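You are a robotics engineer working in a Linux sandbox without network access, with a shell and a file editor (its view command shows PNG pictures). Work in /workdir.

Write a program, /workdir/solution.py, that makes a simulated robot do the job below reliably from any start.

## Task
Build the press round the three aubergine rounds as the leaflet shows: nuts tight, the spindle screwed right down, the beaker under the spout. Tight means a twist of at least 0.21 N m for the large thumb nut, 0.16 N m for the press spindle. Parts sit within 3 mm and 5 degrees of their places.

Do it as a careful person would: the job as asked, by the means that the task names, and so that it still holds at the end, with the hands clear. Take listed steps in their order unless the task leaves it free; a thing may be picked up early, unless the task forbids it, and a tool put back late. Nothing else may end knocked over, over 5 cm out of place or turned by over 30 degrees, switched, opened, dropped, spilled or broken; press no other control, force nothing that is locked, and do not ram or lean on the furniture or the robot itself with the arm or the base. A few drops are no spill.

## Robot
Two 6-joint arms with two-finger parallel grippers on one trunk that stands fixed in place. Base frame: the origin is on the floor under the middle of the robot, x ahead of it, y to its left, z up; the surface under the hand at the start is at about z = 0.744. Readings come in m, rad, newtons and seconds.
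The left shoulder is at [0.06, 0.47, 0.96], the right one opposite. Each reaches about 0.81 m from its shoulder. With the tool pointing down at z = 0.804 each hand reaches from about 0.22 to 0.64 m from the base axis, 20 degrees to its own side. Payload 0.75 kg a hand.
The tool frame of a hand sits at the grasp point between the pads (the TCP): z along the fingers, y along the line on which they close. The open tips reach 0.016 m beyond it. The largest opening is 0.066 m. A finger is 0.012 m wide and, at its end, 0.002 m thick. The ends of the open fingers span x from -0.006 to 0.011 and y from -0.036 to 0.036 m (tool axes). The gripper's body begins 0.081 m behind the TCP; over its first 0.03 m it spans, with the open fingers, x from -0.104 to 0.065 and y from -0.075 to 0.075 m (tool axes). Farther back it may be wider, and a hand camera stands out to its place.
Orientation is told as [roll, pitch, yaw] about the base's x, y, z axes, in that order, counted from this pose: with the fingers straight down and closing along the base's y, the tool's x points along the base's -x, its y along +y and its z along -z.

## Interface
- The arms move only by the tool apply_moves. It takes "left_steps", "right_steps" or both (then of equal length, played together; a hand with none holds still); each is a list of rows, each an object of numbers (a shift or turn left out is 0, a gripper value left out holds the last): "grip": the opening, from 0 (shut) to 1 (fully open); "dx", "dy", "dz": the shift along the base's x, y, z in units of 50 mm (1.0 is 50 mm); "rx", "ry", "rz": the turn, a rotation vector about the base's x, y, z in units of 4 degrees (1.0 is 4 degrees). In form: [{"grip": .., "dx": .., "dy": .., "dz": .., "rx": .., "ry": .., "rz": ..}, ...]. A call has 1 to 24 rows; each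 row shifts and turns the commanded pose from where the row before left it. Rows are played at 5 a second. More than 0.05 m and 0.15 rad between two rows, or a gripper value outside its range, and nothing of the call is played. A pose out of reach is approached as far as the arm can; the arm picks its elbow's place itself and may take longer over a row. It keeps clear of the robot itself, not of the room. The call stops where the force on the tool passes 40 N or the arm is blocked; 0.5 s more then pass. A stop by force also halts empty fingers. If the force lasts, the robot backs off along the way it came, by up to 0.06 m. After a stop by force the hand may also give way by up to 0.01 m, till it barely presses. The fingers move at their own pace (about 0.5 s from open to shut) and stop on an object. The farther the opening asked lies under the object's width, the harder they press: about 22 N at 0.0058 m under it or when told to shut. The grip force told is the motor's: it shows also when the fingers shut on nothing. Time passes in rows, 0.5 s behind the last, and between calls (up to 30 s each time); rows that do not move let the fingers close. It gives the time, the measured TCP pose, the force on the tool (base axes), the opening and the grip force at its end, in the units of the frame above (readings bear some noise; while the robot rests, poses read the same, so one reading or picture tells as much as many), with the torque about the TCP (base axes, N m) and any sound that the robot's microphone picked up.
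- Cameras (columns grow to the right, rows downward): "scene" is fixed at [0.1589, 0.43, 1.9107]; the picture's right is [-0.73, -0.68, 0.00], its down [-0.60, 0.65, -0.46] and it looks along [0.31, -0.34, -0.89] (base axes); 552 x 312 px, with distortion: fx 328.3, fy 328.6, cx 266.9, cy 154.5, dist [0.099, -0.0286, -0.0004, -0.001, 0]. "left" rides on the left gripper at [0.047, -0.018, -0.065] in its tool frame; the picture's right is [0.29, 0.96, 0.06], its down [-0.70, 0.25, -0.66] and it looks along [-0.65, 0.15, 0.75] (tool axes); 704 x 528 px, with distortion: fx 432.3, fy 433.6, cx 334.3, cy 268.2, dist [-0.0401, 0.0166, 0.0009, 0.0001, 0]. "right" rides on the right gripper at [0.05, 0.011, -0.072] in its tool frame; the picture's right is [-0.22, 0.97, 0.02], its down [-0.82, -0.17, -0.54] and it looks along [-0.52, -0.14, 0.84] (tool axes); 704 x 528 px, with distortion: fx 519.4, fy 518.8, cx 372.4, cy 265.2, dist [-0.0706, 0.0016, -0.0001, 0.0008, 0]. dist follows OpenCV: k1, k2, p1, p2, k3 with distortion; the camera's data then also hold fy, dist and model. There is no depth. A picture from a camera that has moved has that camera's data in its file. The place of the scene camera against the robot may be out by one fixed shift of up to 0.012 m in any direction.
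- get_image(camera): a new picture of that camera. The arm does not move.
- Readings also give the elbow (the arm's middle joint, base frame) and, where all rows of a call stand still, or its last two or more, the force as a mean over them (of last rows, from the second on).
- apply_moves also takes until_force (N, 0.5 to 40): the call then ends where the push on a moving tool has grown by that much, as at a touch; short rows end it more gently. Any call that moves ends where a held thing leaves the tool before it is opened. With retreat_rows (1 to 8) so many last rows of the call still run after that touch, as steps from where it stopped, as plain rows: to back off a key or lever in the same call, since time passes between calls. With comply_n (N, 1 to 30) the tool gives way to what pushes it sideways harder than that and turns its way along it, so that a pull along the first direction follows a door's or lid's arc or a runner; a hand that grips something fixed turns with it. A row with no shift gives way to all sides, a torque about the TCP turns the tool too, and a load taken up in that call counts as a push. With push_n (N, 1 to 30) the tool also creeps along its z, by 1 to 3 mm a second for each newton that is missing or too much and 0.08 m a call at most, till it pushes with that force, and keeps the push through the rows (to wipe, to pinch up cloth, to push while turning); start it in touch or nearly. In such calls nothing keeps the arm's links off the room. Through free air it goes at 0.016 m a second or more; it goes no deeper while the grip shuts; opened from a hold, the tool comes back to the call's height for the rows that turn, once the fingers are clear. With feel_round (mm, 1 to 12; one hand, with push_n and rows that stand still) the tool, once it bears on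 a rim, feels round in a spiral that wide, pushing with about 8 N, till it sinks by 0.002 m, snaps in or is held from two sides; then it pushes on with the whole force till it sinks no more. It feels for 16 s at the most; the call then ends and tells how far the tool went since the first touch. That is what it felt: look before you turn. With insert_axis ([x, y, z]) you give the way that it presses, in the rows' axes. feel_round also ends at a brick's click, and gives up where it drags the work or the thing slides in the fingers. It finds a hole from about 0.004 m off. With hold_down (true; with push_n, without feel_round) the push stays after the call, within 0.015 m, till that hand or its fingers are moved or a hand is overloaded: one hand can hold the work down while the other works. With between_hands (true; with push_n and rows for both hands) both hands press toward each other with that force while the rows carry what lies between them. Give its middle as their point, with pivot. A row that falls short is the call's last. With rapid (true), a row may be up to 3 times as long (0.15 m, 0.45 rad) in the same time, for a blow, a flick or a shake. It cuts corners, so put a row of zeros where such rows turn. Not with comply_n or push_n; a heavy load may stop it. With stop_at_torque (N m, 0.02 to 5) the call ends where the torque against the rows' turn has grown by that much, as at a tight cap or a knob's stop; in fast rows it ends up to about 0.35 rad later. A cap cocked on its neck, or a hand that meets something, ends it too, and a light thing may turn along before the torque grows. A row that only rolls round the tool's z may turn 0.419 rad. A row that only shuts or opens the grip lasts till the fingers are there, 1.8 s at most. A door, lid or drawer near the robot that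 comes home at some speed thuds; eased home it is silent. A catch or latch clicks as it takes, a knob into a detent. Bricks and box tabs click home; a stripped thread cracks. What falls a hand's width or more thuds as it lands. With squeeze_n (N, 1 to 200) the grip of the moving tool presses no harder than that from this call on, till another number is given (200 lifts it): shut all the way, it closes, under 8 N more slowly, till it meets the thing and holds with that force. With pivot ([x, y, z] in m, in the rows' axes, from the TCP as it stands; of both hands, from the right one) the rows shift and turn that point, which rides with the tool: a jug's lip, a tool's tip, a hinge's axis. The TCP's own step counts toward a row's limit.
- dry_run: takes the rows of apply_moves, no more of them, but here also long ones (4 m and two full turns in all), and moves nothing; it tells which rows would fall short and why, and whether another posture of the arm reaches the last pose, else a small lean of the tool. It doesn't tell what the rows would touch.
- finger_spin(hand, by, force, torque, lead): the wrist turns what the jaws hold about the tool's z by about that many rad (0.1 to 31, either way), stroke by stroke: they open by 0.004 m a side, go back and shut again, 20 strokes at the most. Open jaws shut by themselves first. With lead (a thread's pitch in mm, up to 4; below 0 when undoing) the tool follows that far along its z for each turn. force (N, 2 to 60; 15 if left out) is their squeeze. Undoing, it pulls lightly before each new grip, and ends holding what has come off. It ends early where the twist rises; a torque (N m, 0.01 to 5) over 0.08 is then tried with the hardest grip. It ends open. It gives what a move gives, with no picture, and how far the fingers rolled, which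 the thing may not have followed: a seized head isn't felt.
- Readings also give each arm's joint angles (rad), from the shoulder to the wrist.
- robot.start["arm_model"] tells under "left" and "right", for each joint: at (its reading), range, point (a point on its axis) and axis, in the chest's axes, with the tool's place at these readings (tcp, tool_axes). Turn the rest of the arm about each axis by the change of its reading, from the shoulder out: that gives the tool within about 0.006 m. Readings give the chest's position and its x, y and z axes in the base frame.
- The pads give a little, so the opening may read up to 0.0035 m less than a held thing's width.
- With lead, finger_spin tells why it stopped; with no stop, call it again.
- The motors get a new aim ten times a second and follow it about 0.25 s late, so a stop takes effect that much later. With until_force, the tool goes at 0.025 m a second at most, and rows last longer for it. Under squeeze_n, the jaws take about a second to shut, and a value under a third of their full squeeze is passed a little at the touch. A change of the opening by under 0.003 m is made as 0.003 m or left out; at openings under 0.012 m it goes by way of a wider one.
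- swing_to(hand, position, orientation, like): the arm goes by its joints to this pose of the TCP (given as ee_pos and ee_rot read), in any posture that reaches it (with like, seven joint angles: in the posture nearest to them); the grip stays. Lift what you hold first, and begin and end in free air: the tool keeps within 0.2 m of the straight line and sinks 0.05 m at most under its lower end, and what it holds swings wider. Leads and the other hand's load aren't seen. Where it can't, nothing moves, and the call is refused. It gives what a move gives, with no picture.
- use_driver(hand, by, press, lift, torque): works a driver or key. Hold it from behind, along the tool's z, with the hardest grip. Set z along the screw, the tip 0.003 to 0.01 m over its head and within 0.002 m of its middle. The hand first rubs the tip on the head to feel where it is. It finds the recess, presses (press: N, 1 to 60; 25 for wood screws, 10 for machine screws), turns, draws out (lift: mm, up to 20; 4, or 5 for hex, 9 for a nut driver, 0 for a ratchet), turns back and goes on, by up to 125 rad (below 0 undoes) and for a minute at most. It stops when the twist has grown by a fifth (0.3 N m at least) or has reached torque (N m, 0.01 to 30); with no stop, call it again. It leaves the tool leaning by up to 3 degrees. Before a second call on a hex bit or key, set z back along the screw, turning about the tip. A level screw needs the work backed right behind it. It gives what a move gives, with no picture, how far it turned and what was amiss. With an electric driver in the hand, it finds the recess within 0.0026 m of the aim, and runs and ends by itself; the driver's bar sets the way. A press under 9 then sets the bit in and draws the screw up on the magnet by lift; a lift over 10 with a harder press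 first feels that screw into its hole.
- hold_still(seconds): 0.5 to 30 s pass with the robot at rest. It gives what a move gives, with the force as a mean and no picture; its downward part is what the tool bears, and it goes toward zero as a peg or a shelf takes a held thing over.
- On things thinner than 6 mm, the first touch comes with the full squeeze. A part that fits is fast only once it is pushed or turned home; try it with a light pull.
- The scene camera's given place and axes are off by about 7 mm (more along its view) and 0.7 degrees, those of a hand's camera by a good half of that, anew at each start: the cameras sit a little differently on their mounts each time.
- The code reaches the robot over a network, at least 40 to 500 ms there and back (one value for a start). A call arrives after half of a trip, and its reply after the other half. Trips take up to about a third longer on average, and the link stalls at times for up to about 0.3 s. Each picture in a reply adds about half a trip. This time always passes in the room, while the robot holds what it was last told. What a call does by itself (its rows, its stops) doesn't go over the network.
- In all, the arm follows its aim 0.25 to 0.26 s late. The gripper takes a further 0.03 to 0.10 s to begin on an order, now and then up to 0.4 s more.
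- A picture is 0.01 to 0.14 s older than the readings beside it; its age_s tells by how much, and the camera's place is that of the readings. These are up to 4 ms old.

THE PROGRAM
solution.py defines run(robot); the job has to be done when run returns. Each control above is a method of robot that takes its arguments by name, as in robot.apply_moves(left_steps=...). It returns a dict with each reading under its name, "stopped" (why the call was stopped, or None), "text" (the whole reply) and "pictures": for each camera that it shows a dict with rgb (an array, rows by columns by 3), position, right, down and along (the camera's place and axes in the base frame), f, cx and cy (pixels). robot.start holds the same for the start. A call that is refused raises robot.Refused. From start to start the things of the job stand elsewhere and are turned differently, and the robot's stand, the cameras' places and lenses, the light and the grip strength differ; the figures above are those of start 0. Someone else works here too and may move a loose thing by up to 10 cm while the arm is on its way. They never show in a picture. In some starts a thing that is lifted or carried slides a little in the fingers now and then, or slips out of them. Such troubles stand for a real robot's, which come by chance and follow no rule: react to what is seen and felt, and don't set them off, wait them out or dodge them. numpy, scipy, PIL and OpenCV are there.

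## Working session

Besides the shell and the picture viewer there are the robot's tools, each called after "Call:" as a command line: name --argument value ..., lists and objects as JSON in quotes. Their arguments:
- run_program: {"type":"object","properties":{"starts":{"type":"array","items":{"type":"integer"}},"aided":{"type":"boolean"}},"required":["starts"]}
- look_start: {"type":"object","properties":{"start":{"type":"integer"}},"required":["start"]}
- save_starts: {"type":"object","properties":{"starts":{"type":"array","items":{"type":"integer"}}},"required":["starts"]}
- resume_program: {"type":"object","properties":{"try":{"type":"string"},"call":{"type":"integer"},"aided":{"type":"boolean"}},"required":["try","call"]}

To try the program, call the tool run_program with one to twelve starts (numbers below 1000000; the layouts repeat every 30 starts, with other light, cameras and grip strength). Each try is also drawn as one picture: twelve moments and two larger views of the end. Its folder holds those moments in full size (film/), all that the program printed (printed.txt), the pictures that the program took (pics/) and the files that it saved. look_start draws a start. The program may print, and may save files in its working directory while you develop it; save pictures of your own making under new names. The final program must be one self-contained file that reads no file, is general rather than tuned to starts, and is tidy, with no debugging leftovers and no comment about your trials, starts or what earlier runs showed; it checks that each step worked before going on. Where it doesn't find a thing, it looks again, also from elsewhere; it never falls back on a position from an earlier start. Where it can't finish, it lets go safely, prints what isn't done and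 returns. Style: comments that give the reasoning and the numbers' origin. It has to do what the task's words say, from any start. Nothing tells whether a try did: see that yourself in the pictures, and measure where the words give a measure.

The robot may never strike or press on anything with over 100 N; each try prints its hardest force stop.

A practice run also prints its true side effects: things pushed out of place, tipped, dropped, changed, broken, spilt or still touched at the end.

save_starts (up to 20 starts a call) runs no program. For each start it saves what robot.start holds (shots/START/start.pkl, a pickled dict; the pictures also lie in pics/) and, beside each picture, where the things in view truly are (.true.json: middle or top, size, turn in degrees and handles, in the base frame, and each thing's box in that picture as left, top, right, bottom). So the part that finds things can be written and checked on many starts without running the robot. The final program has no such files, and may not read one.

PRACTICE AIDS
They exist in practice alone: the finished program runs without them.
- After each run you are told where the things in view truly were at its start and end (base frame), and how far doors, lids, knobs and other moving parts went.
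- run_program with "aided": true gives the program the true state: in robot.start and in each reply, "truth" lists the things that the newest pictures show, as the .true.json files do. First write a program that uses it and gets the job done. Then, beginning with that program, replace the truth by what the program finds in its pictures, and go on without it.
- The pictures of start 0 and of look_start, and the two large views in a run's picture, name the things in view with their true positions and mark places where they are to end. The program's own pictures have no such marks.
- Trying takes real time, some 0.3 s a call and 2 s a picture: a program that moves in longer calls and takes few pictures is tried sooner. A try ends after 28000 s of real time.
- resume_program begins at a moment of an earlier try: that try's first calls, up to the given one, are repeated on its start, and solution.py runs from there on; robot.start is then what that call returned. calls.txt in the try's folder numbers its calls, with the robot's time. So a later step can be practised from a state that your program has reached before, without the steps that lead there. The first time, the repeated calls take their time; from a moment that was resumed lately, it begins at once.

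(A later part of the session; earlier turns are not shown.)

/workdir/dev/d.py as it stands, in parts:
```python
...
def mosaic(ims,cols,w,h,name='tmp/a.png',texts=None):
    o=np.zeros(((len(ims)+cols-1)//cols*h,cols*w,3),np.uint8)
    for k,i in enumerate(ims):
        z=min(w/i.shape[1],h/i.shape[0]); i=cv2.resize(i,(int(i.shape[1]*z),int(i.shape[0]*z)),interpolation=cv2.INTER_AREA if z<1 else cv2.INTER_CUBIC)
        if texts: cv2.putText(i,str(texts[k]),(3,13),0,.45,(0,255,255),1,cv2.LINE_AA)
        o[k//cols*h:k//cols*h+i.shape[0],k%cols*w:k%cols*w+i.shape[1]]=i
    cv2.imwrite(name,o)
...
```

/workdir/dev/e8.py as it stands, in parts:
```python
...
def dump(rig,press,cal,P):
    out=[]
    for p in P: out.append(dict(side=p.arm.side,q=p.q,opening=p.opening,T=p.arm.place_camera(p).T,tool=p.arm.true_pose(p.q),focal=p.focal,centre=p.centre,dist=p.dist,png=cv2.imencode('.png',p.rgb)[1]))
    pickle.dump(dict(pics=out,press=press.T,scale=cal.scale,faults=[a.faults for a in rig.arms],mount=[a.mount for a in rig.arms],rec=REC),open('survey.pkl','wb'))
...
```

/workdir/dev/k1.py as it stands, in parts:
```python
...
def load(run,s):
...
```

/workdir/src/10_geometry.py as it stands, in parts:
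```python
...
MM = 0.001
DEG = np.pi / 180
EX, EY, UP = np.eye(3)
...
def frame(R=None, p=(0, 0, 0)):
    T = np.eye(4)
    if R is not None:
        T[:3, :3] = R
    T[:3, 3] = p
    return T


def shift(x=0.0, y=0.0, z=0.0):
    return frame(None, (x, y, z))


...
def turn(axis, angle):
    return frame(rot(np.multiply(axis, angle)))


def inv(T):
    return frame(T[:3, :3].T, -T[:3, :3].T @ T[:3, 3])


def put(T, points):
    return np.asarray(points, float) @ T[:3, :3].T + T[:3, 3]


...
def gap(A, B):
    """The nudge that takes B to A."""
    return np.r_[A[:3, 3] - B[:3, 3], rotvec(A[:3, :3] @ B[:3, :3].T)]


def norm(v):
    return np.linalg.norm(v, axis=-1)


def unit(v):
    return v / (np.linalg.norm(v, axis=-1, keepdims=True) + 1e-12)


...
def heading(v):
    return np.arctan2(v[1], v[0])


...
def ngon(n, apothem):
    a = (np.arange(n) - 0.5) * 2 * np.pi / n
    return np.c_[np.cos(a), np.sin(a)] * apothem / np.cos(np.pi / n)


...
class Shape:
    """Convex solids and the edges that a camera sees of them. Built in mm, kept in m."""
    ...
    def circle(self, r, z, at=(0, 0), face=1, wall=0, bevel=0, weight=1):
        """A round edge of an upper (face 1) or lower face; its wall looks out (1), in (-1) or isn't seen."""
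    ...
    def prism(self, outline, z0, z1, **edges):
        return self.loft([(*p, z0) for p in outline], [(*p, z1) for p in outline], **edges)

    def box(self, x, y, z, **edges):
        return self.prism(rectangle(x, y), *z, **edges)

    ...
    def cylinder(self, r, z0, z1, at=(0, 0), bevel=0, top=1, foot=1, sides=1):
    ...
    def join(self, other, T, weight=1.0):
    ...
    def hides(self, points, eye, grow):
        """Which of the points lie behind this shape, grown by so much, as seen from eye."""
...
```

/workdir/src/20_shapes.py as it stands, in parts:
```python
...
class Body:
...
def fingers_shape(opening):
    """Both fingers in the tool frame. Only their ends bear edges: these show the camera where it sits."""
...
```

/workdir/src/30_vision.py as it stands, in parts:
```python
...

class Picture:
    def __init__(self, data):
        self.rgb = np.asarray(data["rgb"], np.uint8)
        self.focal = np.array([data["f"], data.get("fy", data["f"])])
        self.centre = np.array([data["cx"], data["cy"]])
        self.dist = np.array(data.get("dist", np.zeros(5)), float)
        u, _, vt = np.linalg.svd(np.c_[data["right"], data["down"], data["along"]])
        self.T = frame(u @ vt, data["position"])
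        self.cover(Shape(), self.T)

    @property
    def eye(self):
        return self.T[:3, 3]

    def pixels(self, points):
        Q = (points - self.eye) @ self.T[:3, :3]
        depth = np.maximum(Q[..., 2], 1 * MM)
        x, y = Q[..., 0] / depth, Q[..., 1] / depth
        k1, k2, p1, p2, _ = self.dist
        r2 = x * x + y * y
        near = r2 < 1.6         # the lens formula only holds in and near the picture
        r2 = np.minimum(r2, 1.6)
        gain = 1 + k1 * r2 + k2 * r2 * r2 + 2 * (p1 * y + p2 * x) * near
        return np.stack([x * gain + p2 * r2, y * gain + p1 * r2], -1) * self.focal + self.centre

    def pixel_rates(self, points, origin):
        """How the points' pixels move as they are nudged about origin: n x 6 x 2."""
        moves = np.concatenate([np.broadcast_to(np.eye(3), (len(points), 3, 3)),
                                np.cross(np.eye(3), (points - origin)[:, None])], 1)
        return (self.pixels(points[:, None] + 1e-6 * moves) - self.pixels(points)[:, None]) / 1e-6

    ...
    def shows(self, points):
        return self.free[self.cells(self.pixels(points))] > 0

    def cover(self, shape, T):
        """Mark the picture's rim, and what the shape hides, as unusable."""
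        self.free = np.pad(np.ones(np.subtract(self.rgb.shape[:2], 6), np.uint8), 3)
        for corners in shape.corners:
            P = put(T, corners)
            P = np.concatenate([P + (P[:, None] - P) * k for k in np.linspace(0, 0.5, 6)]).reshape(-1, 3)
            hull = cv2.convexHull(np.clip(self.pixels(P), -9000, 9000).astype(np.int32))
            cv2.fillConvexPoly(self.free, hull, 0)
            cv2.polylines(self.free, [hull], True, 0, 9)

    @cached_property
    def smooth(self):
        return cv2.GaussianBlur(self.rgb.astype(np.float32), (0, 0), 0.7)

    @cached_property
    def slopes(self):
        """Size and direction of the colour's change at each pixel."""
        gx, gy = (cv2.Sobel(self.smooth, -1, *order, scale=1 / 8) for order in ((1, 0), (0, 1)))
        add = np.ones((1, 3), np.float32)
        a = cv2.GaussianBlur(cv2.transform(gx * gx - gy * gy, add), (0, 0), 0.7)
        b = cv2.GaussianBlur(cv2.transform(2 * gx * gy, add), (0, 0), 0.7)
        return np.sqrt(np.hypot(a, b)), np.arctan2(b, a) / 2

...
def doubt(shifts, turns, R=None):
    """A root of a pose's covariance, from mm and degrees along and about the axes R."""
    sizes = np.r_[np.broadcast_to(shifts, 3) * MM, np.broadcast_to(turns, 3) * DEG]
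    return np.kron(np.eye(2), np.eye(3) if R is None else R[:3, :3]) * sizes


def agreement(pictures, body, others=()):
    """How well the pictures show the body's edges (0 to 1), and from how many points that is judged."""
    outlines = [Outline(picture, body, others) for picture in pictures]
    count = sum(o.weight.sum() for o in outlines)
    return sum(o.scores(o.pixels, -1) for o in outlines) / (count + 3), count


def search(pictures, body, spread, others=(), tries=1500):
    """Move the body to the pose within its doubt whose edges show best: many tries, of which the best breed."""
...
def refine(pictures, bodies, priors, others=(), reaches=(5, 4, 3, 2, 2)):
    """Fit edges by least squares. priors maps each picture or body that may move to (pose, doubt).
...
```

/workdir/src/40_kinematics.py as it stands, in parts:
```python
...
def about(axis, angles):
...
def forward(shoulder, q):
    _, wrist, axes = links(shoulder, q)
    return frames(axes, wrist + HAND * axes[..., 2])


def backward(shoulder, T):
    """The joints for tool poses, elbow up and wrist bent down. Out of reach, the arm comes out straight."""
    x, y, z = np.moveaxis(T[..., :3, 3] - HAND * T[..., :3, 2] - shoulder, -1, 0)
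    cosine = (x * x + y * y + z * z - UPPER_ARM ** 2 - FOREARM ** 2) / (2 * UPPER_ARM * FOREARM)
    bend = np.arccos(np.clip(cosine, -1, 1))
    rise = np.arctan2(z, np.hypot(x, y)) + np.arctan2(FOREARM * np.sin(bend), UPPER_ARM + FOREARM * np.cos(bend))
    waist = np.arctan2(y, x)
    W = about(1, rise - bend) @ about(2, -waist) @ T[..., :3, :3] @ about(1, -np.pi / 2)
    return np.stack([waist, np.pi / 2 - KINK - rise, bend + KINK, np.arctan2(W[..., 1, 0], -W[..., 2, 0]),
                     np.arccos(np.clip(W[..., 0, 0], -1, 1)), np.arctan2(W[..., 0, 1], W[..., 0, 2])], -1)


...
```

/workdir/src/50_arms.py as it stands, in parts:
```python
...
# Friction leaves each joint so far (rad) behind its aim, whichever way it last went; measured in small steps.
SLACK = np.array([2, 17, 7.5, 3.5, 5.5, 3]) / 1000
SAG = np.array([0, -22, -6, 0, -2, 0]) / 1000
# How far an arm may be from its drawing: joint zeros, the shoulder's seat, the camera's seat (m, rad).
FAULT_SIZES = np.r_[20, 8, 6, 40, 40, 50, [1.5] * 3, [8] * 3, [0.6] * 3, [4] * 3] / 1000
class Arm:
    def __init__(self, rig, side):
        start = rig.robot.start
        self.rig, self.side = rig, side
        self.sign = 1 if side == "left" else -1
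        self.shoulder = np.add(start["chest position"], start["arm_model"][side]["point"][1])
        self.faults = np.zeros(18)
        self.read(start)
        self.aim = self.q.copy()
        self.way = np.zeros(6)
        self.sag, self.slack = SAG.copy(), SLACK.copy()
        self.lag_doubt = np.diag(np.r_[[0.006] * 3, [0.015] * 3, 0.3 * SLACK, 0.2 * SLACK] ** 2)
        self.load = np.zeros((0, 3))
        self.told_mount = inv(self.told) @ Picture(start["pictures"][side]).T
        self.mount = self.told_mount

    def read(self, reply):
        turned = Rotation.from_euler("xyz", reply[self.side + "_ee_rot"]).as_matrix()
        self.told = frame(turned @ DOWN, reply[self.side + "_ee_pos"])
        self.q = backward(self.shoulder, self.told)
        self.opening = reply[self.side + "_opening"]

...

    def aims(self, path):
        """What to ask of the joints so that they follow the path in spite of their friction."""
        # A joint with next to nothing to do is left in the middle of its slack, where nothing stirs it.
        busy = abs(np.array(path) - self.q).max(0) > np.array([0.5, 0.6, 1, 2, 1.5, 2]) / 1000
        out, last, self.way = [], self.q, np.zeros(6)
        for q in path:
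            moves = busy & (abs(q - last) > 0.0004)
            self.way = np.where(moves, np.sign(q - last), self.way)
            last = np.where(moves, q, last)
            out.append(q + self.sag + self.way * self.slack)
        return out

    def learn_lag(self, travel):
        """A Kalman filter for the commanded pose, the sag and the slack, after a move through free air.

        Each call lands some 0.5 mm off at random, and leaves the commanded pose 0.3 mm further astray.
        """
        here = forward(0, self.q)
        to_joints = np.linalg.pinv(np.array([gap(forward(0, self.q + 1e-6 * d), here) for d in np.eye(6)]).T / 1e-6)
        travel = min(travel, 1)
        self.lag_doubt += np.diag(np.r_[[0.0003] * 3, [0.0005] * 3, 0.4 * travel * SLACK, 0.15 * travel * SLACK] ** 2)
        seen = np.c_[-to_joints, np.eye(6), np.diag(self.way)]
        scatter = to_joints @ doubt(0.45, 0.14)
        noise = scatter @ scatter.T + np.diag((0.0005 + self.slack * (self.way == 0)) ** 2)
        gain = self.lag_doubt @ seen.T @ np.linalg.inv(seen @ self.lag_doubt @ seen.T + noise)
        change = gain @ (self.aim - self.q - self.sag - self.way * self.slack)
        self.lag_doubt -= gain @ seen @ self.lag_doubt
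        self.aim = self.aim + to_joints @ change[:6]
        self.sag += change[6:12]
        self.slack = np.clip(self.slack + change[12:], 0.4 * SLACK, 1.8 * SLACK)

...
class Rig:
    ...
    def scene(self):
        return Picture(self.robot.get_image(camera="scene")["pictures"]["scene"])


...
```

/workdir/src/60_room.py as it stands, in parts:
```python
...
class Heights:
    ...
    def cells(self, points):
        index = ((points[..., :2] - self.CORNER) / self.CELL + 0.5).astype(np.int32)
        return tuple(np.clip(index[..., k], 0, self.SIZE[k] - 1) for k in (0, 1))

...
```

```bash
cd /workdir && python - <<'E'
import re
s=open('src/50_arms.py').read()
s=s.replace('''SLACK = np.array([2, 17, 7.5, 3.5, 5.5, 3]) / 1000
SAG = np.array([0, -22, -6, 0, -2, 0]) / 1000
''','''SLACK = np.array([2, 17, 7.5, 3, 4.5, 2.7]) / 1000
# Each joint also sags by so much (rad) per m of the hand's lever, and the shoulder's slack grows with that lever.
SAG = np.array([0, 46, 16, 28, 25, 0]) / 1000
''')
s=s.replace('''        self.aim = self.q.copy()
        self.way = np.zeros(6)
        self.sag, self.slack = SAG.copy(), SLACK.copy()
        self.lag_doubt = np.diag(np.r_[[0.006] * 3, [0.015] * 3, 0.3 * SLACK, 0.2 * SLACK] ** 2)
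''','''        self.way, self.bias, self.slack = np.zeros(6), np.zeros(6), SLACK.copy()
        self.aim = self.q + self.lag(self.q)
        self.lag_doubt = np.diag(np.r_[[0.002] * 3, [0.005] * 3, 0.2 * SLACK, 0.15 * SLACK] ** 2)
''')
s=s.replace('''    def aims(self, path):''','''    def lag(self, q):
        lever = joint_rates(q)[2]
        return self.bias + SAG * lever + self.way * self.slack * [1, 0.1 - 1.9 * lever[1], 1, 1, 1, 1]

    def aims(self, path):''')
s=s.replace("out.append(q + self.sag + self.way * self.slack)","out.append(q + self.lag(q))")
s=s.replace('''        here = forward(0, self.q)
        to_joints = np.linalg.pinv(np.array([gap(forward(0, self.q + 1e-6 * d), here) for d in np.eye(6)]).T / 1e-6)
''','''        to_joints = np.linalg.pinv(joint_rates(self.q))
''')
s=s.replace("self.aim - self.q - self.sag - self.way * self.slack","self.aim - self.q - self.lag(self.q)").replace("self.sag += change","self.bias += change")
open('src/50_arms.py','w').write(s)
s=open('src/40_kinematics.py').read()
s=s.replace('''def backward(''','''def joint_rates(q):
    """How the tool shifts and turns with each joint: 6 x 6."""
    T = forward(0, np.r_[q + 1e-6 * np.eye(6), [q]])
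    spin = T[:6, :3, :3] @ T[6, :3, :3].T
    return np.c_[T[:6, :3, 3] - T[6, :3, 3], spin[:, [2, 0, 1], [1, 2, 0]]].T / 1e-6


def backward(''')
open('src/40_kinematics.py','w').write(s)
E
cat >> dev/d.py <<'E'
def mkpic(d):
    T=d['T']; p=Picture(dict(rgb=cv2.imdecode(d['png'],1),f=d['focal'][0],fy=d['focal'][1],cx=d['centre'][0],cy=d['centre'][1],dist=d['dist'],right=T[:3,0],down=T[:3,1],along=T[:3,2],position=T[:3,3]))
    p.cover(fingers_shape(d['opening']),d['tool']); p.side=d['side']; return p
def survey(n,run='014'):
    S=pickle.load(open(f'runs/{run}_start{n}/survey.pkl','rb')); S['P']=[mkpic(d) for d in S['pics']]; return S
def truth(n):
    out={}
    for f in glob.glob(f'shots/{n}/pics/*.true.json'):
        for t in json.load(open(f)):
            out[(t['name'],tuple(t.get('middle') or t.get('top')))]=t
    return list(out.values())
E
python - <<'E'
import os; os.chdir('/workdir')
import json,glob
print(open(glob.glob('shots/0/pics/*scene.true.json')[0]).read()[:600])
E
ls runs/005_start0/pics/*.png | wc -l; grep -h '^\[' runs/014_start*/log.txt | grep -v '^\[ *-\?[0-9.]* *-\?[0-9.]* .*  .*  .*  .*  .*  .*  .*  .*  .*  .*  .*  .*  .*  .*  '
```

```text
{"time_s": 0.0, "things": [{"name": "aubergine round", "centre": [0.483, -0.12, 0.764], "size": [0.055, 0.055, 0.017], "yaw": -15.0, "tilt": 0, "foot_top_z": [0.756, 0.773], "box": [297, 142, 312, 156]}, {"name": "aubergine round", "centre": [0.494, -0.216, 0.764], "size": [0.055, 0.055, 0.017], "yaw": -85.0, "tilt": 0, "foot_top_z": [0.756, 0.773], "box": [310, 125, 324, 139]}, {"name": "aubergine round", "centre": [0.502, -0.3, 0.764], "size": [0.055, 0.055, 0.017], "yaw": -85.0, "tilt": 0, "foot_top_z": [0.756, 0.773], "box": [322, 111, 336, 124]}, {"name": "post sleeve", "centre": [0.552, 
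29
[0.761 0.619 0.935 0.489 0.586 1.046 1.244 0.506 0.58  1.443 0.872 0.634 0.814 0.579]
[0.757 0.518 1.201 0.523 0.512 0.734 0.68  0.457 0.615 0.997 0.518 0.568 0.748 0.653]
[0.459 0.74  1.109 0.673 0.482 0.576 0.995 0.554 1.218 1.133 0.94  0.511 0.883 0.986]
[0.909 1.078 1.011 0.937 1.171 0.846 0.954 0.557 0.709 2.774 0.801 0.553 0.908 0.895]
[-9.981 -1.201  1.845 -6.683  3.89  14.21   0.141 -0.31   0.09   2.537  0.253 -1.597 -0.432  0.02   0.001 -2.644 -1.33   0.091]
[1.12  1.106 1.073 0.967 1.061 0.739 1.429 0.944 0.622 1.831 0.734 0.627 0.527 1.126]
[0.593 0.961 0.909 0.768 0.684 1.173 0.647 0.344 0.65  0.995 1.211 0.603 0.439 0.709]
[ 3.649 -2.42   1.361 12.111 -6.876 96.425 -0.131 -0.624 -0.031  0.408 -0.016  0.584 -0.378 -0.174  0.155  1.188  0.446  0.617]
[0.768 0.713 0.848 1.102 0.407 1.122 0.736 0.457 0.354 0.876 0.878 0.724 0.608 0.789]
[0.562 0.703 1.298 0.959 0.726 0.979 1.517 0.612 0.83  0.901 1.191 0.379 1.213 0.917]
[-0.375 -3.676 -4.368 11.903 34.143 18.406  0.091 -0.418 -0.146 -0.786  3.646 -0.06  -0.629 -0.012  0.054 -0.046 -1.767  0.118]
```

```bash
cd /workdir && python - <<'E'
s=open('dev/d.py').read()
s=s[:s.index('def truth(n)')]+'''def truth(n):
    out={}
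    for f in glob.glob(f'shots/{n}/pics/*.true.json'):
        for t in json.load(open(f))['things']: out[(t['name'],tuple(t['centre']))]=t
    return list(out.values())
def ortho(P,z,x=(.35,.85),y=(-.5,.65),res=.0007):
    G=np.stack(np.meshgrid(np.arange(x[1],x[0],-res),np.arange(y[1],y[0],-res),[z],indexing='ij'),-1)[:,:,0]
    out=np.zeros((*G.shape[:2],3),np.uint8); best=np.zeros(G.shape[:2])
    for p in P:
        u=p.pixels(G); w=unit(p.eye-G)[...,2]*p.free[p.cells(u)]; r=cv2.remap(p.rgb,u.astype(np.float32),None,cv2.INTER_LINEAR)
        m=w>best; out[m]=r[m]; best[m]=w[m]
    return out[...,::-1].copy()
'''
open('dev/d.py','w').write(s)
E
cat > dev/t.py <<'E'
exec(open('dev/d.py').read())
ims=[]
for n in(0,3,6,9,10,13,14,22):
    S=survey(n); print(n,S['scale'],S['press'][:3,3],heading(S['press'][:3,0])/DEG)
    im=ortho(S['P'],S['press'][2,3]+.008,res=.0012)
    for x in np.arange(.4,.85,.1): cv2.putText(im,f'{x:.1f}',(0,int((.85-x)/.0012)),0,.4,(0,0,255)); 
    for y in np.arange(-.4,.65,.1):
        cv2.putText(im,f'{y:.1f}',(int((.65-y)/.0012),10),0,.4,(0,0,255))
        for x in np.arange(.4,.85,.1): cv2.circle(im,(int((.65-y)/.0012),int((.85-x)/.0012)),1,(255,0,0),-1)
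    ims.append(im)
mosaic(ims,2,959,417,texts=(0,3,6,9,10,13,14,22))
E
python dev/t.py
```

```text
0 0.9399751453781255 [0.5566 0.0439 0.7585] 5.375729249900294
3 0.9373353886364145 [0.5385 0.0923 0.7453] 4.39366388811893
6 0.922896217239721 [0.5491 0.0297 0.7528] -1.7887509414317515
9 0.9300934616626012 [0.5564 0.0274 0.7538] 0.8463889947904988
10 0.9744728416532372 [0.5723 0.0125 0.7607] -0.8250309138174275
13 0.9799526165445125 [ 0.5387 -0.0272  0.7473] 3.427404868220841
14 0.9639307190011563 [0.5631 0.1064 0.7597] 0.22455740072428962
22 0.9516160724424862 [0.516  0.1644 0.759 ] 6.2219327057959966
```

View /workdir/tmp/a.png

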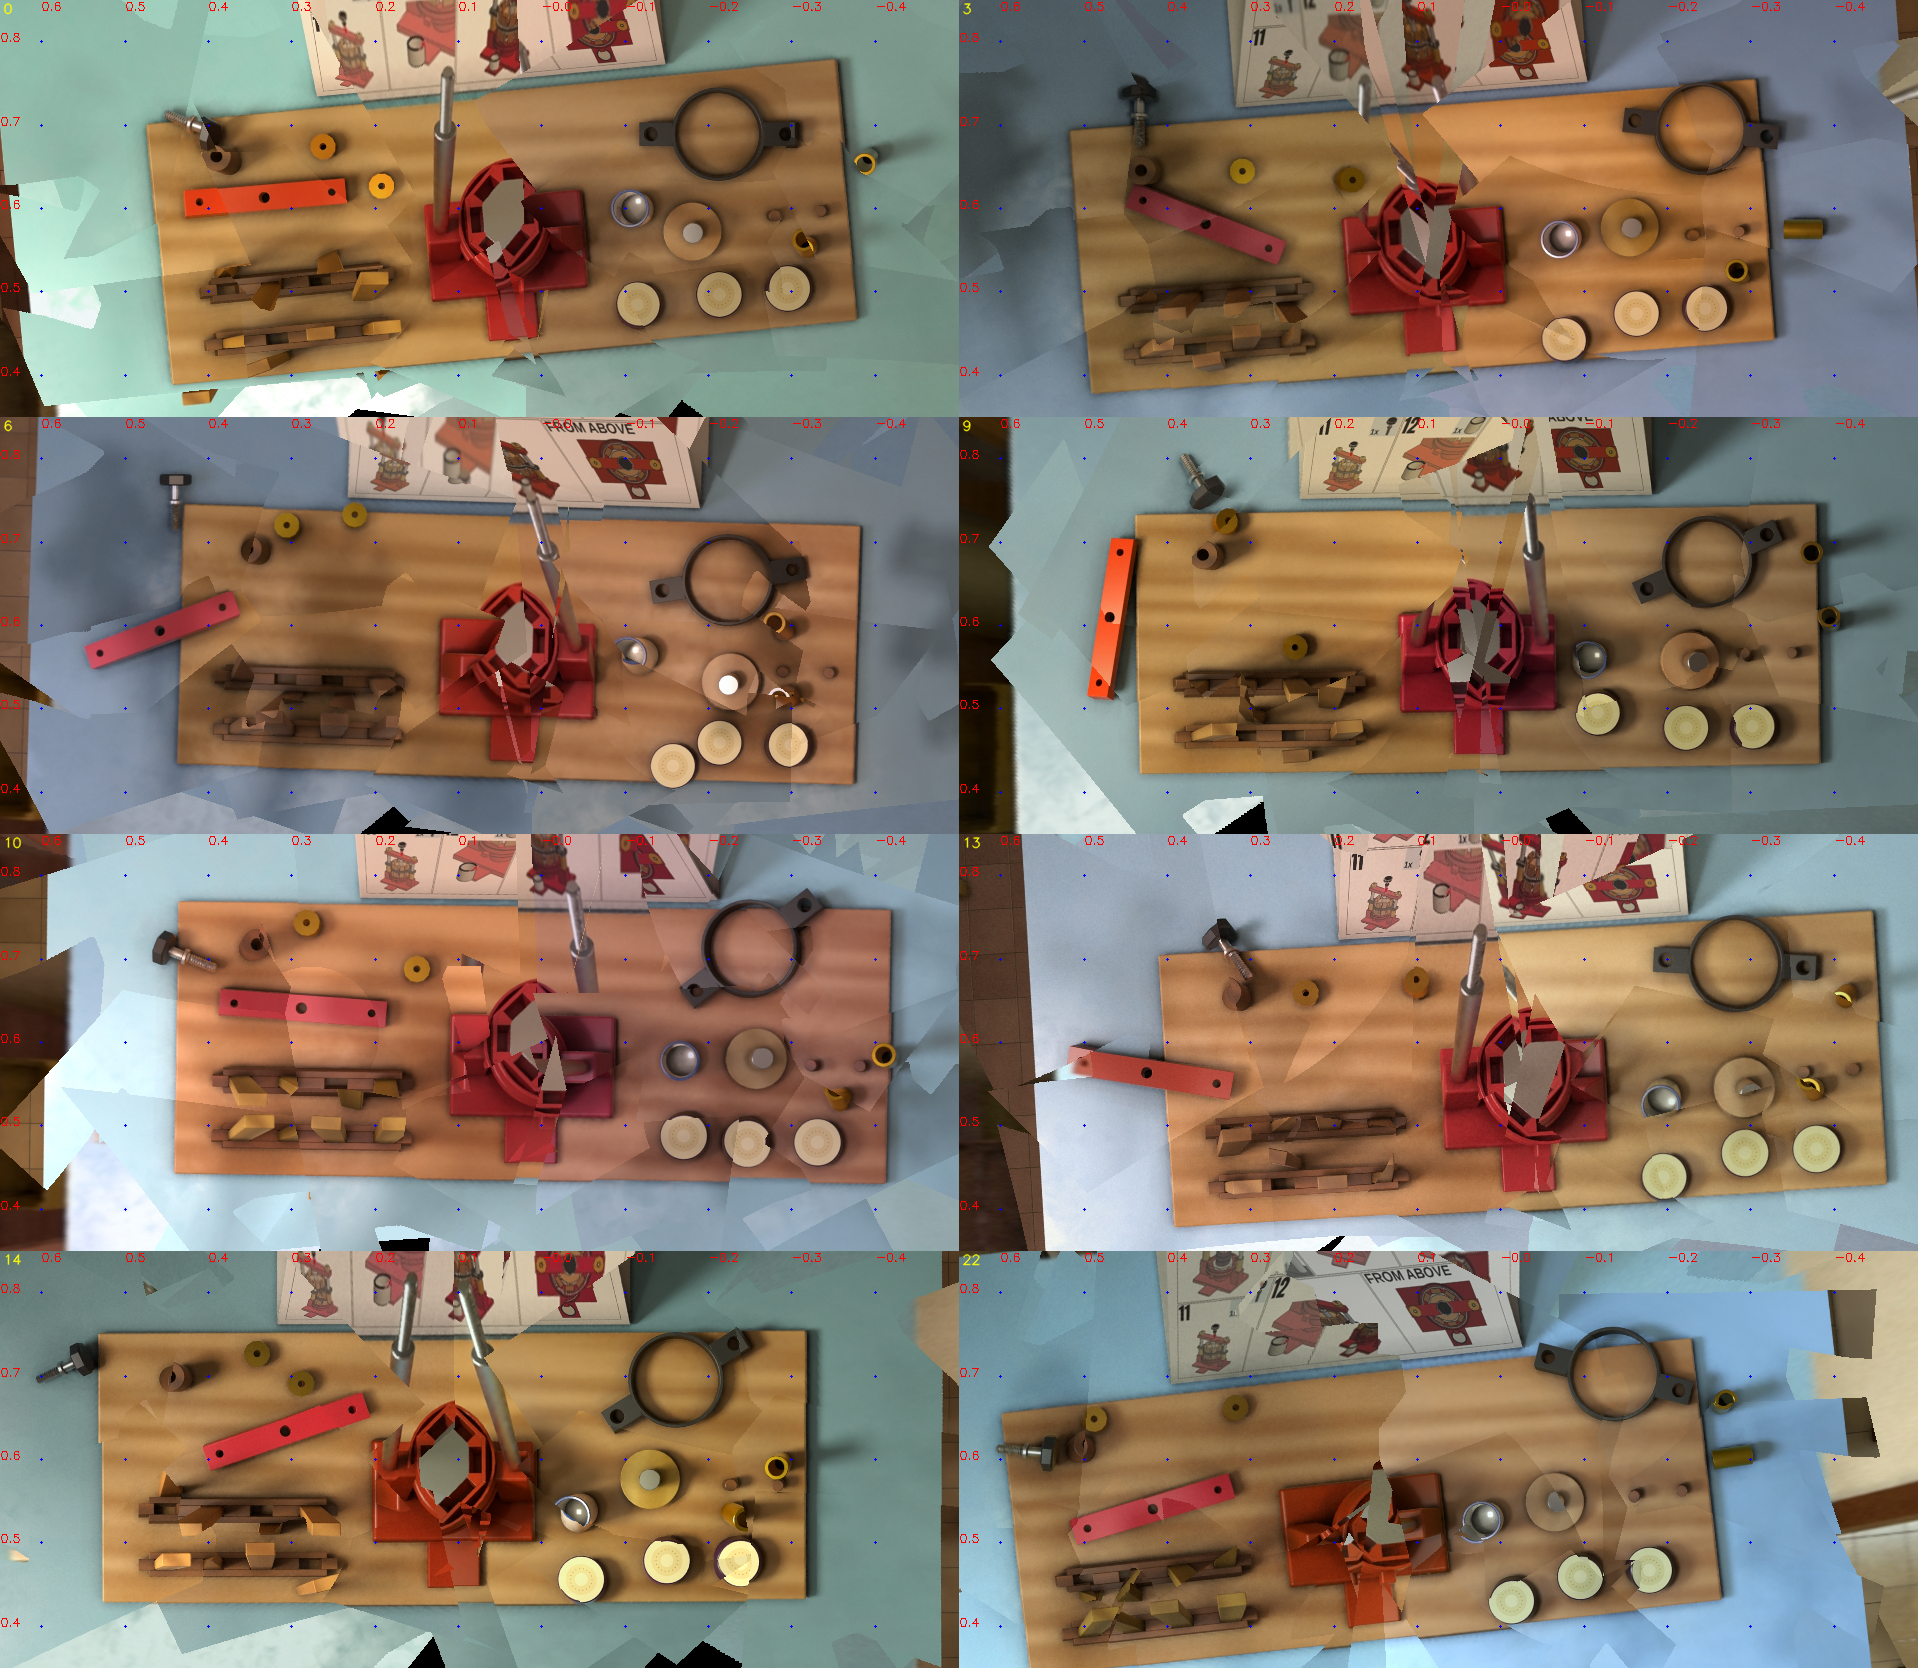

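```bash
cd /workdir && cat >> dev/d.py <<'E'
def crops(P,pt,r,k=3,size=300):
    out=[]
    ring=np.array(pt)+r*.7*np.r_[np.eye(3),-np.eye(3),[[0,0,0]]]
    for p in sorted([p for p in P if p.shows(ring).sum()>=6],key=lambda p:norm(p.eye-pt)/p.focal[0])[:k]:
        u=p.pixels(np.array(pt)); z=size/2/(r*p.focal[0]/norm(p.eye-pt))
        im=cv2.warpAffine(p.rgb[...,::-1],np.array([[-z,0,size/2+z*u[0]],[0,-z,size/2+z*u[1]]]),(size,size),flags=cv2.INTER_CUBIC)
        out.append((255*(im/255.)**.7).astype(np.uint8))
    return out
E
cat > dev/t.py <<'E'
exec(open('dev/d.py').read())
ims=[]
for n,x,y,r,k in((3,.72,.435,.05,2),(10,.71,.43,.05,2),(14,.715,.57,.05,2),(9,.77,.36,.05,2),(22,.61,.565,.05,2),(13,.71,.32,.05,2),(0,.625,.19,.03,3),(9,.572,.247,.03,1),(0,.673,.262,.03,2),(3,.565,-.075,.04,3),(3,.58,-.158,.05,3),(0,.5,.39,.05,2),(0,.44,.39,.05,1),(0,.688,-.14,.05,3)):
    S=survey(n); ims+=crops(S['P'],[x,y,S['press'][2,3]+.012],r,k)
mosaic(ims,6,300,300)
E
python dev/t.py
```

```text
(no output)
```

View /workdir/tmp/a.png

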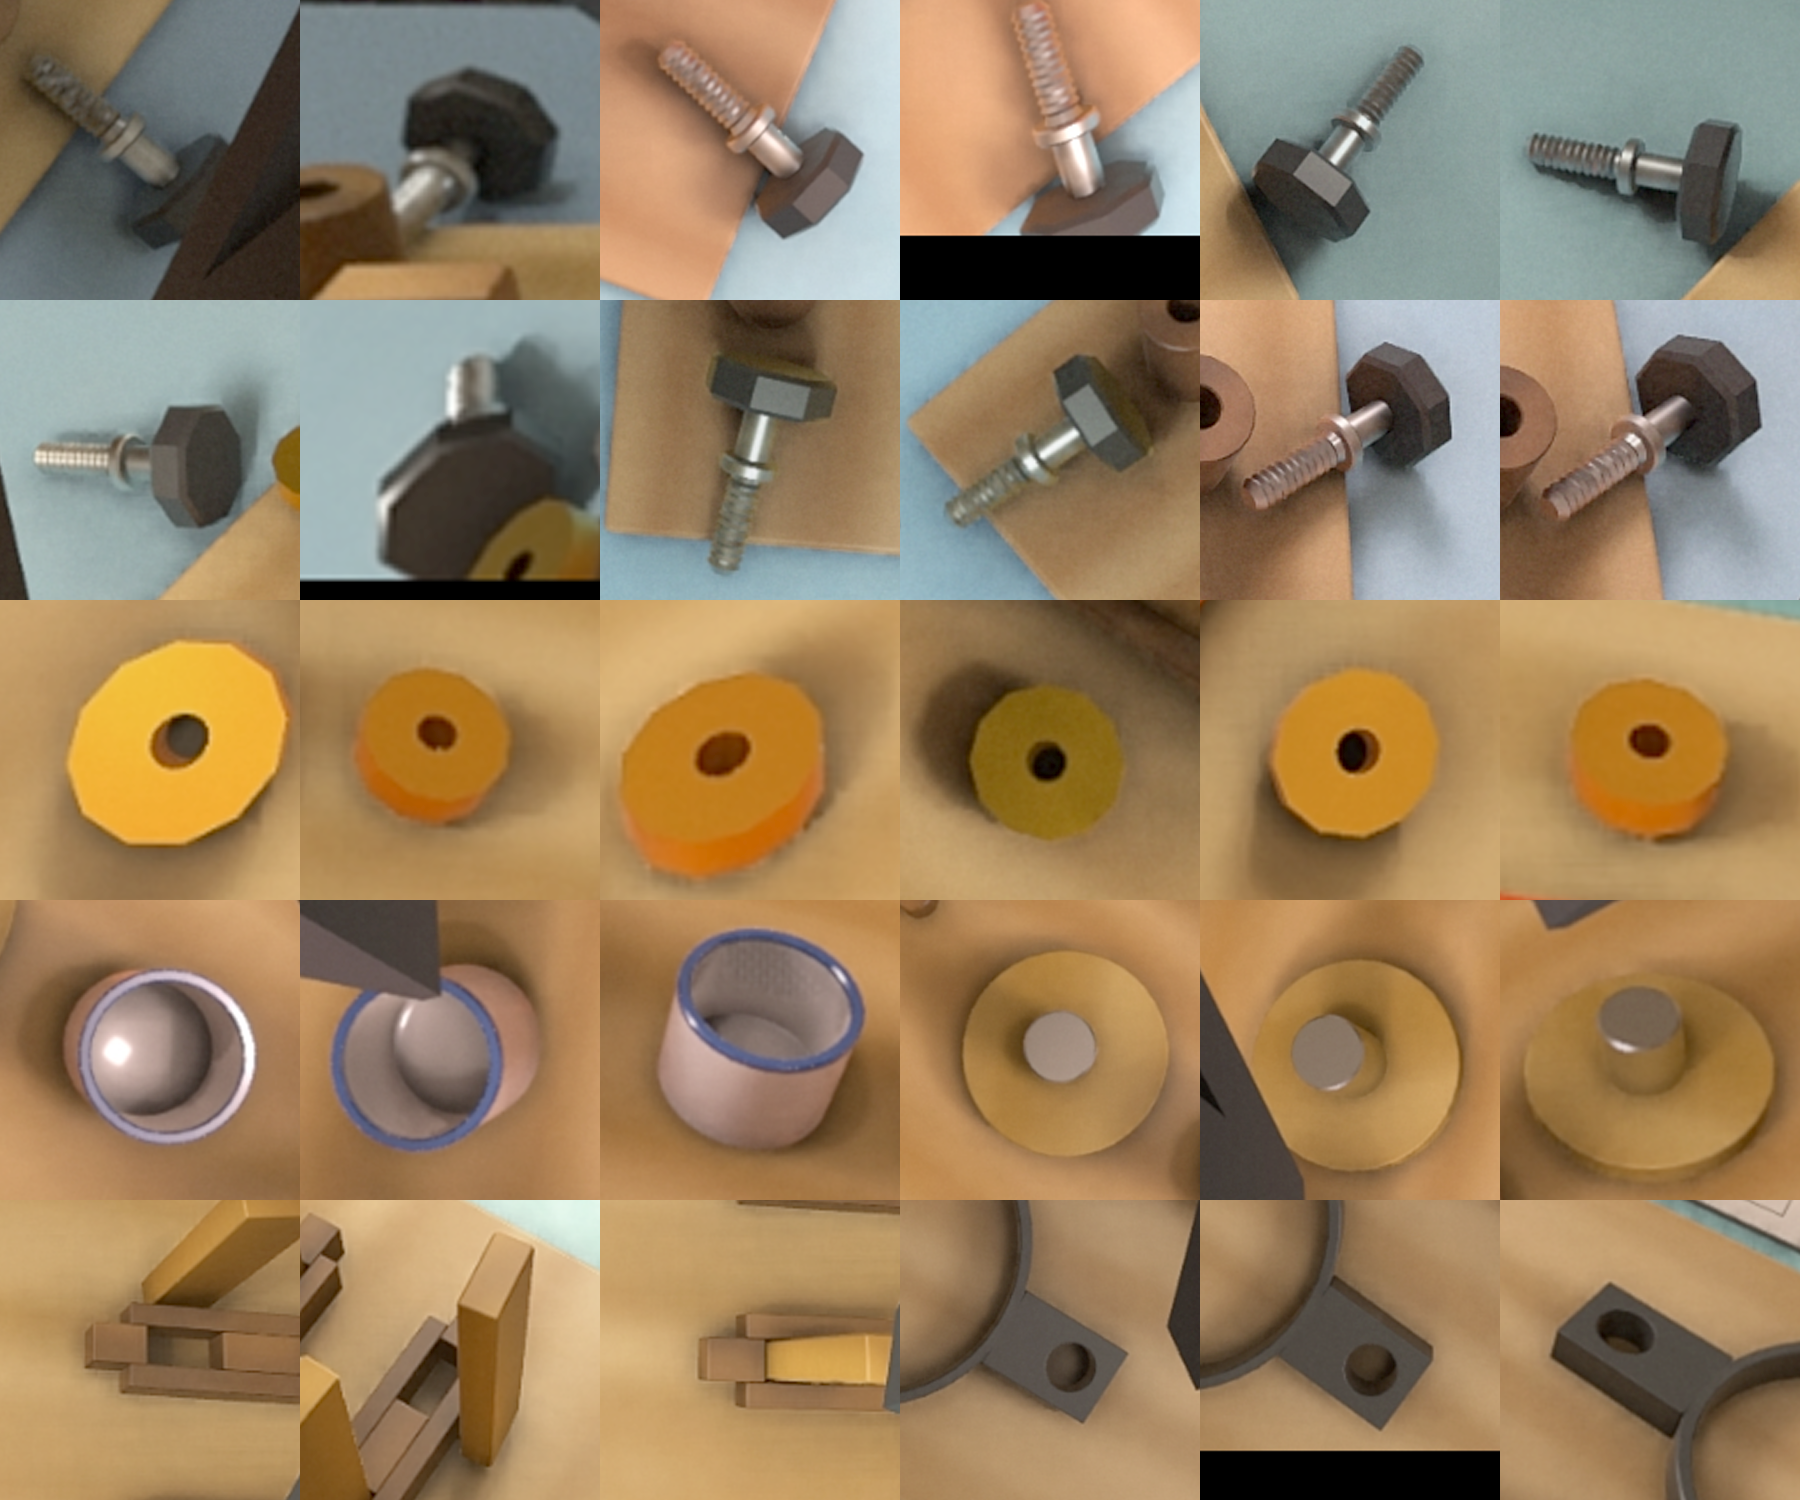

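```bash
cd /workdir && python - <<'E'
s=open('src/30_vision.py').read()
a=s.index('class Picture:'); b=s.index('    def pixel_rates')
s=s[:a]+'''class Picture:
    """A picture with the lens's distortion taken out, and the camera's pose T."""

    def __init__(self, data):
        rgb = np.asarray(data["rgb"], np.uint8)
        self.K = np.array([[data["f"], 0, data["cx"]], [0, data.get("fy", data["f"]), data["cy"]], [0, 0, 1]])
        lens = np.array(data.get("dist", np.zeros(5)), float)
        maps = cv2.initUndistortRectifyMap(self.K, lens, None, self.K, rgb.shape[1::-1], cv2.CV_32FC1)
        self.rgb = cv2.remap(rgb, *maps, cv2.INTER_CUBIC, borderMode=cv2.BORDER_REPLICATE)
        u, _, vt = np.linalg.svd(np.c_[data["right"], data["down"], data["along"]])
        self.T = frame(u @ vt, data["position"])
        self.cover(Shape(), self.T)

    @property
    def eye(self):
        return self.T[:3, 3]

    def pixels(self, points):
        Q = (points - self.eye) @ self.T[:3, :3]
        return Q[..., :2] / np.maximum(Q[..., 2:], 1 * MM) * self.K.diagonal()[:2] + self.K[:2, 2]

'''+s[b:]
open('src/30_vision.py','w').write(s)
s=open('dev/d.py').read().replace("p.focal[0]","p.K[0,0]")
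open('dev/d.py','w').write(s)
E
cat > dev/parts.py <<'E'
from types import SimpleNamespace as NS
def b_round(p,s): return Shape(s).cylinder(p.r,0,p.h,bevel=1.5).circle(p.ri,p.h)
def b_sleeve(p,s): return Shape(s,1.5).cylinder(p.r,0,p.h).circle(p.ri,p.h).circle(p.ri,0,face=-1)
def b_hoop(p,s):
    sh=Shape(s); o,i=ngon(20,p.ro-.5),ngon(20,p.ri)
    for k in range(20): sh.prism([i[k-1],o[k-1],o[k],i[k]],0,p.h,top=0,foot=0,sides=0)
    for z,f in((p.h,1),(0,-1)):
        sh.circle(p.ro,z,face=f,wall=1).circle(p.ri,z,face=f,wall=-1)
        for g in(1,-1): sh.circle(p.rh,z,(0,g*p.y),f)
    for g in(1,-1): sh.box((-p.ex,p.ex),(g*56,g*p.ey),(0,p.h))
    return sh
def b_stave(p,s): return Shape(s,2).box((-p.x,p.x),(-p.y,p.y),(0,p.h),bevel=.7)
def b_plate(p,s): return Shape(s,2).cylinder(p.r,0,p.h,bevel=.7).cylinder(p.rk,p.h,p.hk,bevel=.7,foot=.5)
def b_bar(p,s):
    sh=Shape(s).box((-p.x,p.x),(-p.y,p.y),(0,p.h))
    for z,f in((p.h,1),(0,-1)):
        for y,r in((0,p.rm),(p.yh,p.rh),(-p.yh,p.rh)): sh.circle(r,z,(0,y),f)
    return sh
def b_nut(p,s): return Shape(s,1.5).prism(ngon(12,p.a),0,p.h,sides=.2).circle(p.r,p.h).circle(p.r,0,face=-1)
def b_spindle(p,s):
    return Shape(s,1.5).cylinder(p.rt,0,p.z1,bevel=1,top=0).cylinder(p.rc,p.z1,p.z2).cylinder(p.rs,p.z2,p.z3,top=.5,foot=.5).prism(ngon(8,p.a),p.z3,p.z4,bevel=.7)
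def b_beaker(p,s): return Shape(s,2).cylinder(p.r,0,p.h,bevel=1).circle(p.ri,p.h)
PAR=dict(round=(b_round,dict(r=29,h=18,ri=27.5)),sleeve=(b_sleeve,dict(r=13,h=50,ri=9)),hoop=(b_hoop,dict(ro=59,ri=54,h=14,rh=9,y=85,ex=15,ey=100)),
 stave=(b_stave,dict(x=6,y=13,h=100)),plate=(b_plate,dict(r=37,h=10,rk=11,hk=40)),crossbar=(b_bar,dict(x=16,y=103,h=16,rm=6,rh=4.5,yh=85)),
 nut=(b_nut,dict(a=15,h=16,r=4)),spindle=(b_spindle,dict(rt=5.5,z1=34,rc=10,z2=38,rs=6,z3=56,z4=70,a=20)),beaker=(b_beaker,dict(r=21,h=38,ri=18.5)))
E
cat > src/35_finding.py <<'E'
class Plan:
    """Level edges as on a drawing from above, layer by layer: an edge in a layer shows there from every side."""
    CELL, LAYER = 2 * MM, 3 * MM

    def __init__(self, pictures, low, high):
        self.pictures, self.low = pictures, np.array(low)
        self.size = np.ceil((high - self.low) / self.CELL).astype(int)
        self.layers = {}

    def layer(self, index):
        """Complex numbers: the size tells how clear an edge is, the angle is twice its direction."""
        if index not in self.layers:
            total, views = np.zeros((*self.size, 2), np.float32), np.full(self.size, 0.5, np.float32)
            fine = self.CELL / 2
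            sheet = np.array([[0, fine, self.low[0] - fine / 2], [fine, 0, self.low[1] - fine / 2],
                              [0, 0, index * self.LAYER], [0, 0, 1]])
            x, y = (self.low[k] + self.CELL * np.arange(self.size[k], dtype=np.float32) for k in (0, 1))
            for picture in self.pictures:
                H = picture.K @ (inv(picture.T) @ sheet)[:3]
                flat, free = (cv2.warpPerspective(image, H, 2 * self.size[::-1], flags=cv2.WARP_INVERSE_MAP | 1)
                              for image in (picture.smooth, picture.free))
                edges = doubled_slopes(flat)
                edges /= (cv2.magnitude(*cv2.split(edges)) + (4 * picture.grain) ** 2)[..., None]
                drop = (picture.eye[2] - index * self.LAYER) ** 2
                steep = drop / (drop + (x[:, None] - picture.eye[0]) ** 2 + (y - picture.eye[1]) ** 2)
                weight = np.float32(free[::2, ::2] * steep ** 2)
                total += cv2.resize(edges, self.size[::-1], interpolation=cv2.INTER_AREA) * weight[..., None]
                views += weight
            self.layers[index] = cv2.GaussianBlur(total / views[..., None], (0, 0), 0.6).view(np.complex64)[..., 0]
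        return self.layers[index]

    def places(self, shape, rests, grounds, period, most):
        """The likeliest poses of a shape that rests in one of the given ways, at any heading."""
        best, which, poses = np.zeros(self.size, np.float32), np.zeros(self.size, int), []
        for rest in rests:
            lying, eye = Shape().join(shape, rest), np.array([1e-4, 1e-4, 10])
            points, tangents, weights = lying.edges(eye)
            seen = np.flatnonzero((weights > 0) & (abs(tangents[:, 2]) < 0.7) & ~lying.hides(points, eye, -1.2 * MM))
            seen = np.random.default_rng(0).permutation(seen)[:70]
            points, ways = points[seen], np.exp(-2j * heading(tangents[seen].T))
            step = min(15 * DEG, 3.5 * MM / norm(points[:, :2]).max())
            for yaw, ground in itertools.product(np.arange(0, period(rest) + 1e-9, step), grounds):
                T = shift(z=ground) @ turn(UP, yaw)
                score = np.zeros(self.size, np.complex64)
                for (i, j, k), way in zip(np.round(put(T, points) / [self.CELL, self.CELL, self.LAYER]).astype(int),
                                          np.complex64(-ways * np.exp(-2j * yaw) / len(ways))):
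                    part = self.layer(k)[max(i, 0):self.size[0] + i, max(j, 0):self.size[1] + j]
                    score[max(-i, 0):self.size[0] - i, max(-j, 0):self.size[1] - j] += part * way
                which[score.real > best] = len(poses)
                best = np.maximum(best, score.real)
                poses.append(T @ rest)
        peaks = np.argwhere(best == cv2.dilate(best, np.ones((9, 9))))
        peaks = peaks[np.argsort(-best[tuple(peaks.T)])[:most]]
        return [(best[i, j], shift(*self.low + self.CELL * np.array([i, j])) @ poses[which[i, j]]) for i, j in peaks]
E
python - <<'E'
s=open('/workdir/src/30_vision.py').read()
a=s.index('        gx, gy = (cv2.Sobel'); b=s.index('    @cached_property\n    def grain')
s=s[:a]+'''        a, b = cv2.split(doubled_slopes(self.smooth))
        return np.sqrt(np.hypot(a, b)), np.arctan2(b, a) / 2

'''+s[b:]
s=s.replace('class Picture:','''def doubled_slopes(image):
    """The squared slope with its angle doubled, so that the colours add up whichever side is the brighter."""
    gx, gy = (cv2.Sobel(image, -1, *order, scale=1 / 8) for order in ((1, 0), (0, 1)))
    parts = [cv2.transform(part, np.ones((1, 3), np.float32)) for part in (gx * gx - gy * gy, 2 * gx * gy)]
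    return cv2.GaussianBlur(cv2.merge(parts), (0, 0), 0.7)


class Picture:''')
open('/workdir/src/30_vision.py','w').write(s)
E
cat > dev/p1.py <<'E'
exec(open('dev/d.py').read()); exec(open('dev/parts.py').read())
def laid(shape,R):
    T=frame(R); c=put(T,np.concatenate(shape.corners)); m=(c.min(0)+c.max(0))/2
    return shift(-m[0],-m[1],-c[:,2].min())@T
N=dict(round=3,sleeve=2,hoop=1,stave=8,plate=1,crossbar=1,nut=2,spindle=1,beaker=1)
for n in map(int,sys.argv[1:]):
    S=survey(n); P=S['P']; B=S['press']; s=S['scale']; z=B[2,3]; out={}
    plans={g:Plan([p for p in P if p.side==sd],[.36,B[1,3]+(.05 if g>0 else -.55)],np.array([.84,B[1,3]+(.62 if g>0 else -.05)])) for g,sd in((1,'left'),(-1,'right'))}
    for k,(f,par) in PAR.items():
        t=time.time(); sh=f(NS(**par),s); rests=[np.eye(4)]
        if k=='sleeve': rests.append(laid(sh,about(0,np.pi/2)))
        if k=='spindle': rests=[laid(sh,about(0,(90-a)*DEG)) for a in(4,16,28)]
        period=lambda r:(0 if k in('round','plate','beaker','nut','sleeve') and r[2,2]>.99 else 2*np.pi if k=='spindle' else np.pi)
        pl=plans[1 if k in('stave','crossbar','nut','spindle') else -1]
        c=pl.places(sh,rests,[z,z-.006,z-.012],period,N[k]+3); t1=time.time(); res=[]
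        for sc,T in c:
            b=Body(sh,T); pics=[p for p in pl.pictures if p.shows(put(T,np.concatenate(sh.corners))).mean()>.3]
            tilt=6 if k=='spindle' else 2 if k in('hoop','crossbar') else .3
            sp=doubt((2,2,3),(tilt,tilt,8)); search(pics,b,sp,tries=600); refine(pics,[b],{b:(T,sp)},reaches=(4,3,2))
            res.append((agreement(pics,b)[0],sc,b.T))
        res.sort(key=lambda r:-r[0]-r[1]); out[k]=[r[2] for r in res[:N[k]]]
        print(n,k,f'{t1-t:.1f} {time.time()-t1:.1f}',' '.join(('| ' if i==N[k] else '')+f'{r[1]:.2f}/{r[0]:.2f}' for i,r in enumerate(res)))
    pickle.dump(out,open(f'tmp/found{n}.pkl','wb'))
E
python dev/p1.py 0 3
```

```text
0 round 0.3 0.5 0.32/0.07 0.32/0.07 0.34/0.03 | 0.31/0.02 0.30/0.03 0.27/0.04
0 sleeve 0.8 0.1 0.30/0.11 0.30/0.07 | 0.32/0.03 0.30/0.03 0.30/0.02
0 hoop 0.9 0.4 0.20/0.30 | 0.20/0.06 0.19/0.06 0.19/0.05
0 stave 0.5 0.5 0.31/0.26 0.30/0.25 0.28/0.21 0.33/0.15 0.30/0.17 0.28/0.18 0.32/0.14 0.32/0.11 | 0.30/0.10 0.31/0.05 0.28/0.06
0 plate 0.1 0.1 0.27/0.07 | 0.23/0.10 0.22/0.10 0.24/0.03
0 crossbar 1.1 0.2 0.27/0.05 | 0.26/0.04 0.24/0.05 0.25/0.04
0 nut 0.0 0.2 0.22/0.11 0.20/0.13 | 0.19/0.09 0.21/0.06 0.20/0.06
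0 spindle 3.4 0.1 0.20/0.14 | 0.20/0.11 0.20/0.06 0.20/0.04
0 beaker 0.1 0.0 0.29/0.05 | 0.29/0.04 0.26/0.05 0.25/0.02
3 round 0.3 0.4 0.33/0.05 0.30/0.07 0.34/0.02 | 0.27/0.07 0.27/0.04 0.26/0.03
3 sleeve 0.8 0.1 0.41/0.14 0.37/0.12 | 0.36/0.10 0.33/0.11 0.33/0.05
3 hoop 0.9 0.2 0.21/0.23 | 0.23/0.05 0.22/0.04 0.21/0.04
3 stave 0.4 0.6 0.24/0.22 0.26/0.19 0.24/0.18 0.23/0.17 0.23/0.16 0.24/0.14 0.24/0.12 0.24/0.11 | 0.23/0.09 0.24/0.06 0.23/0.01
3 plate 0.2 0.2 0.29/0.06 | 0.26/0.06 0.26/0.04 0.24/0.05
3 crossbar 1.1 0.3 0.18/0.06 | 0.19/0.04 0.18/0.05 0.18/0.04
3 nut 0.0 0.2 0.17/0.06 0.15/0.07 | 0.17/0.04 0.15/0.05 0.15/0.04
3 spindle 3.4 0.1 0.17/0.13 | 0.18/0.08 0.18/0.08 0.16/0.08
3 beaker 0.1 0.1 0.29/0.07 | 0.29/0.05 0.26/0.04 0.27/0.03
```

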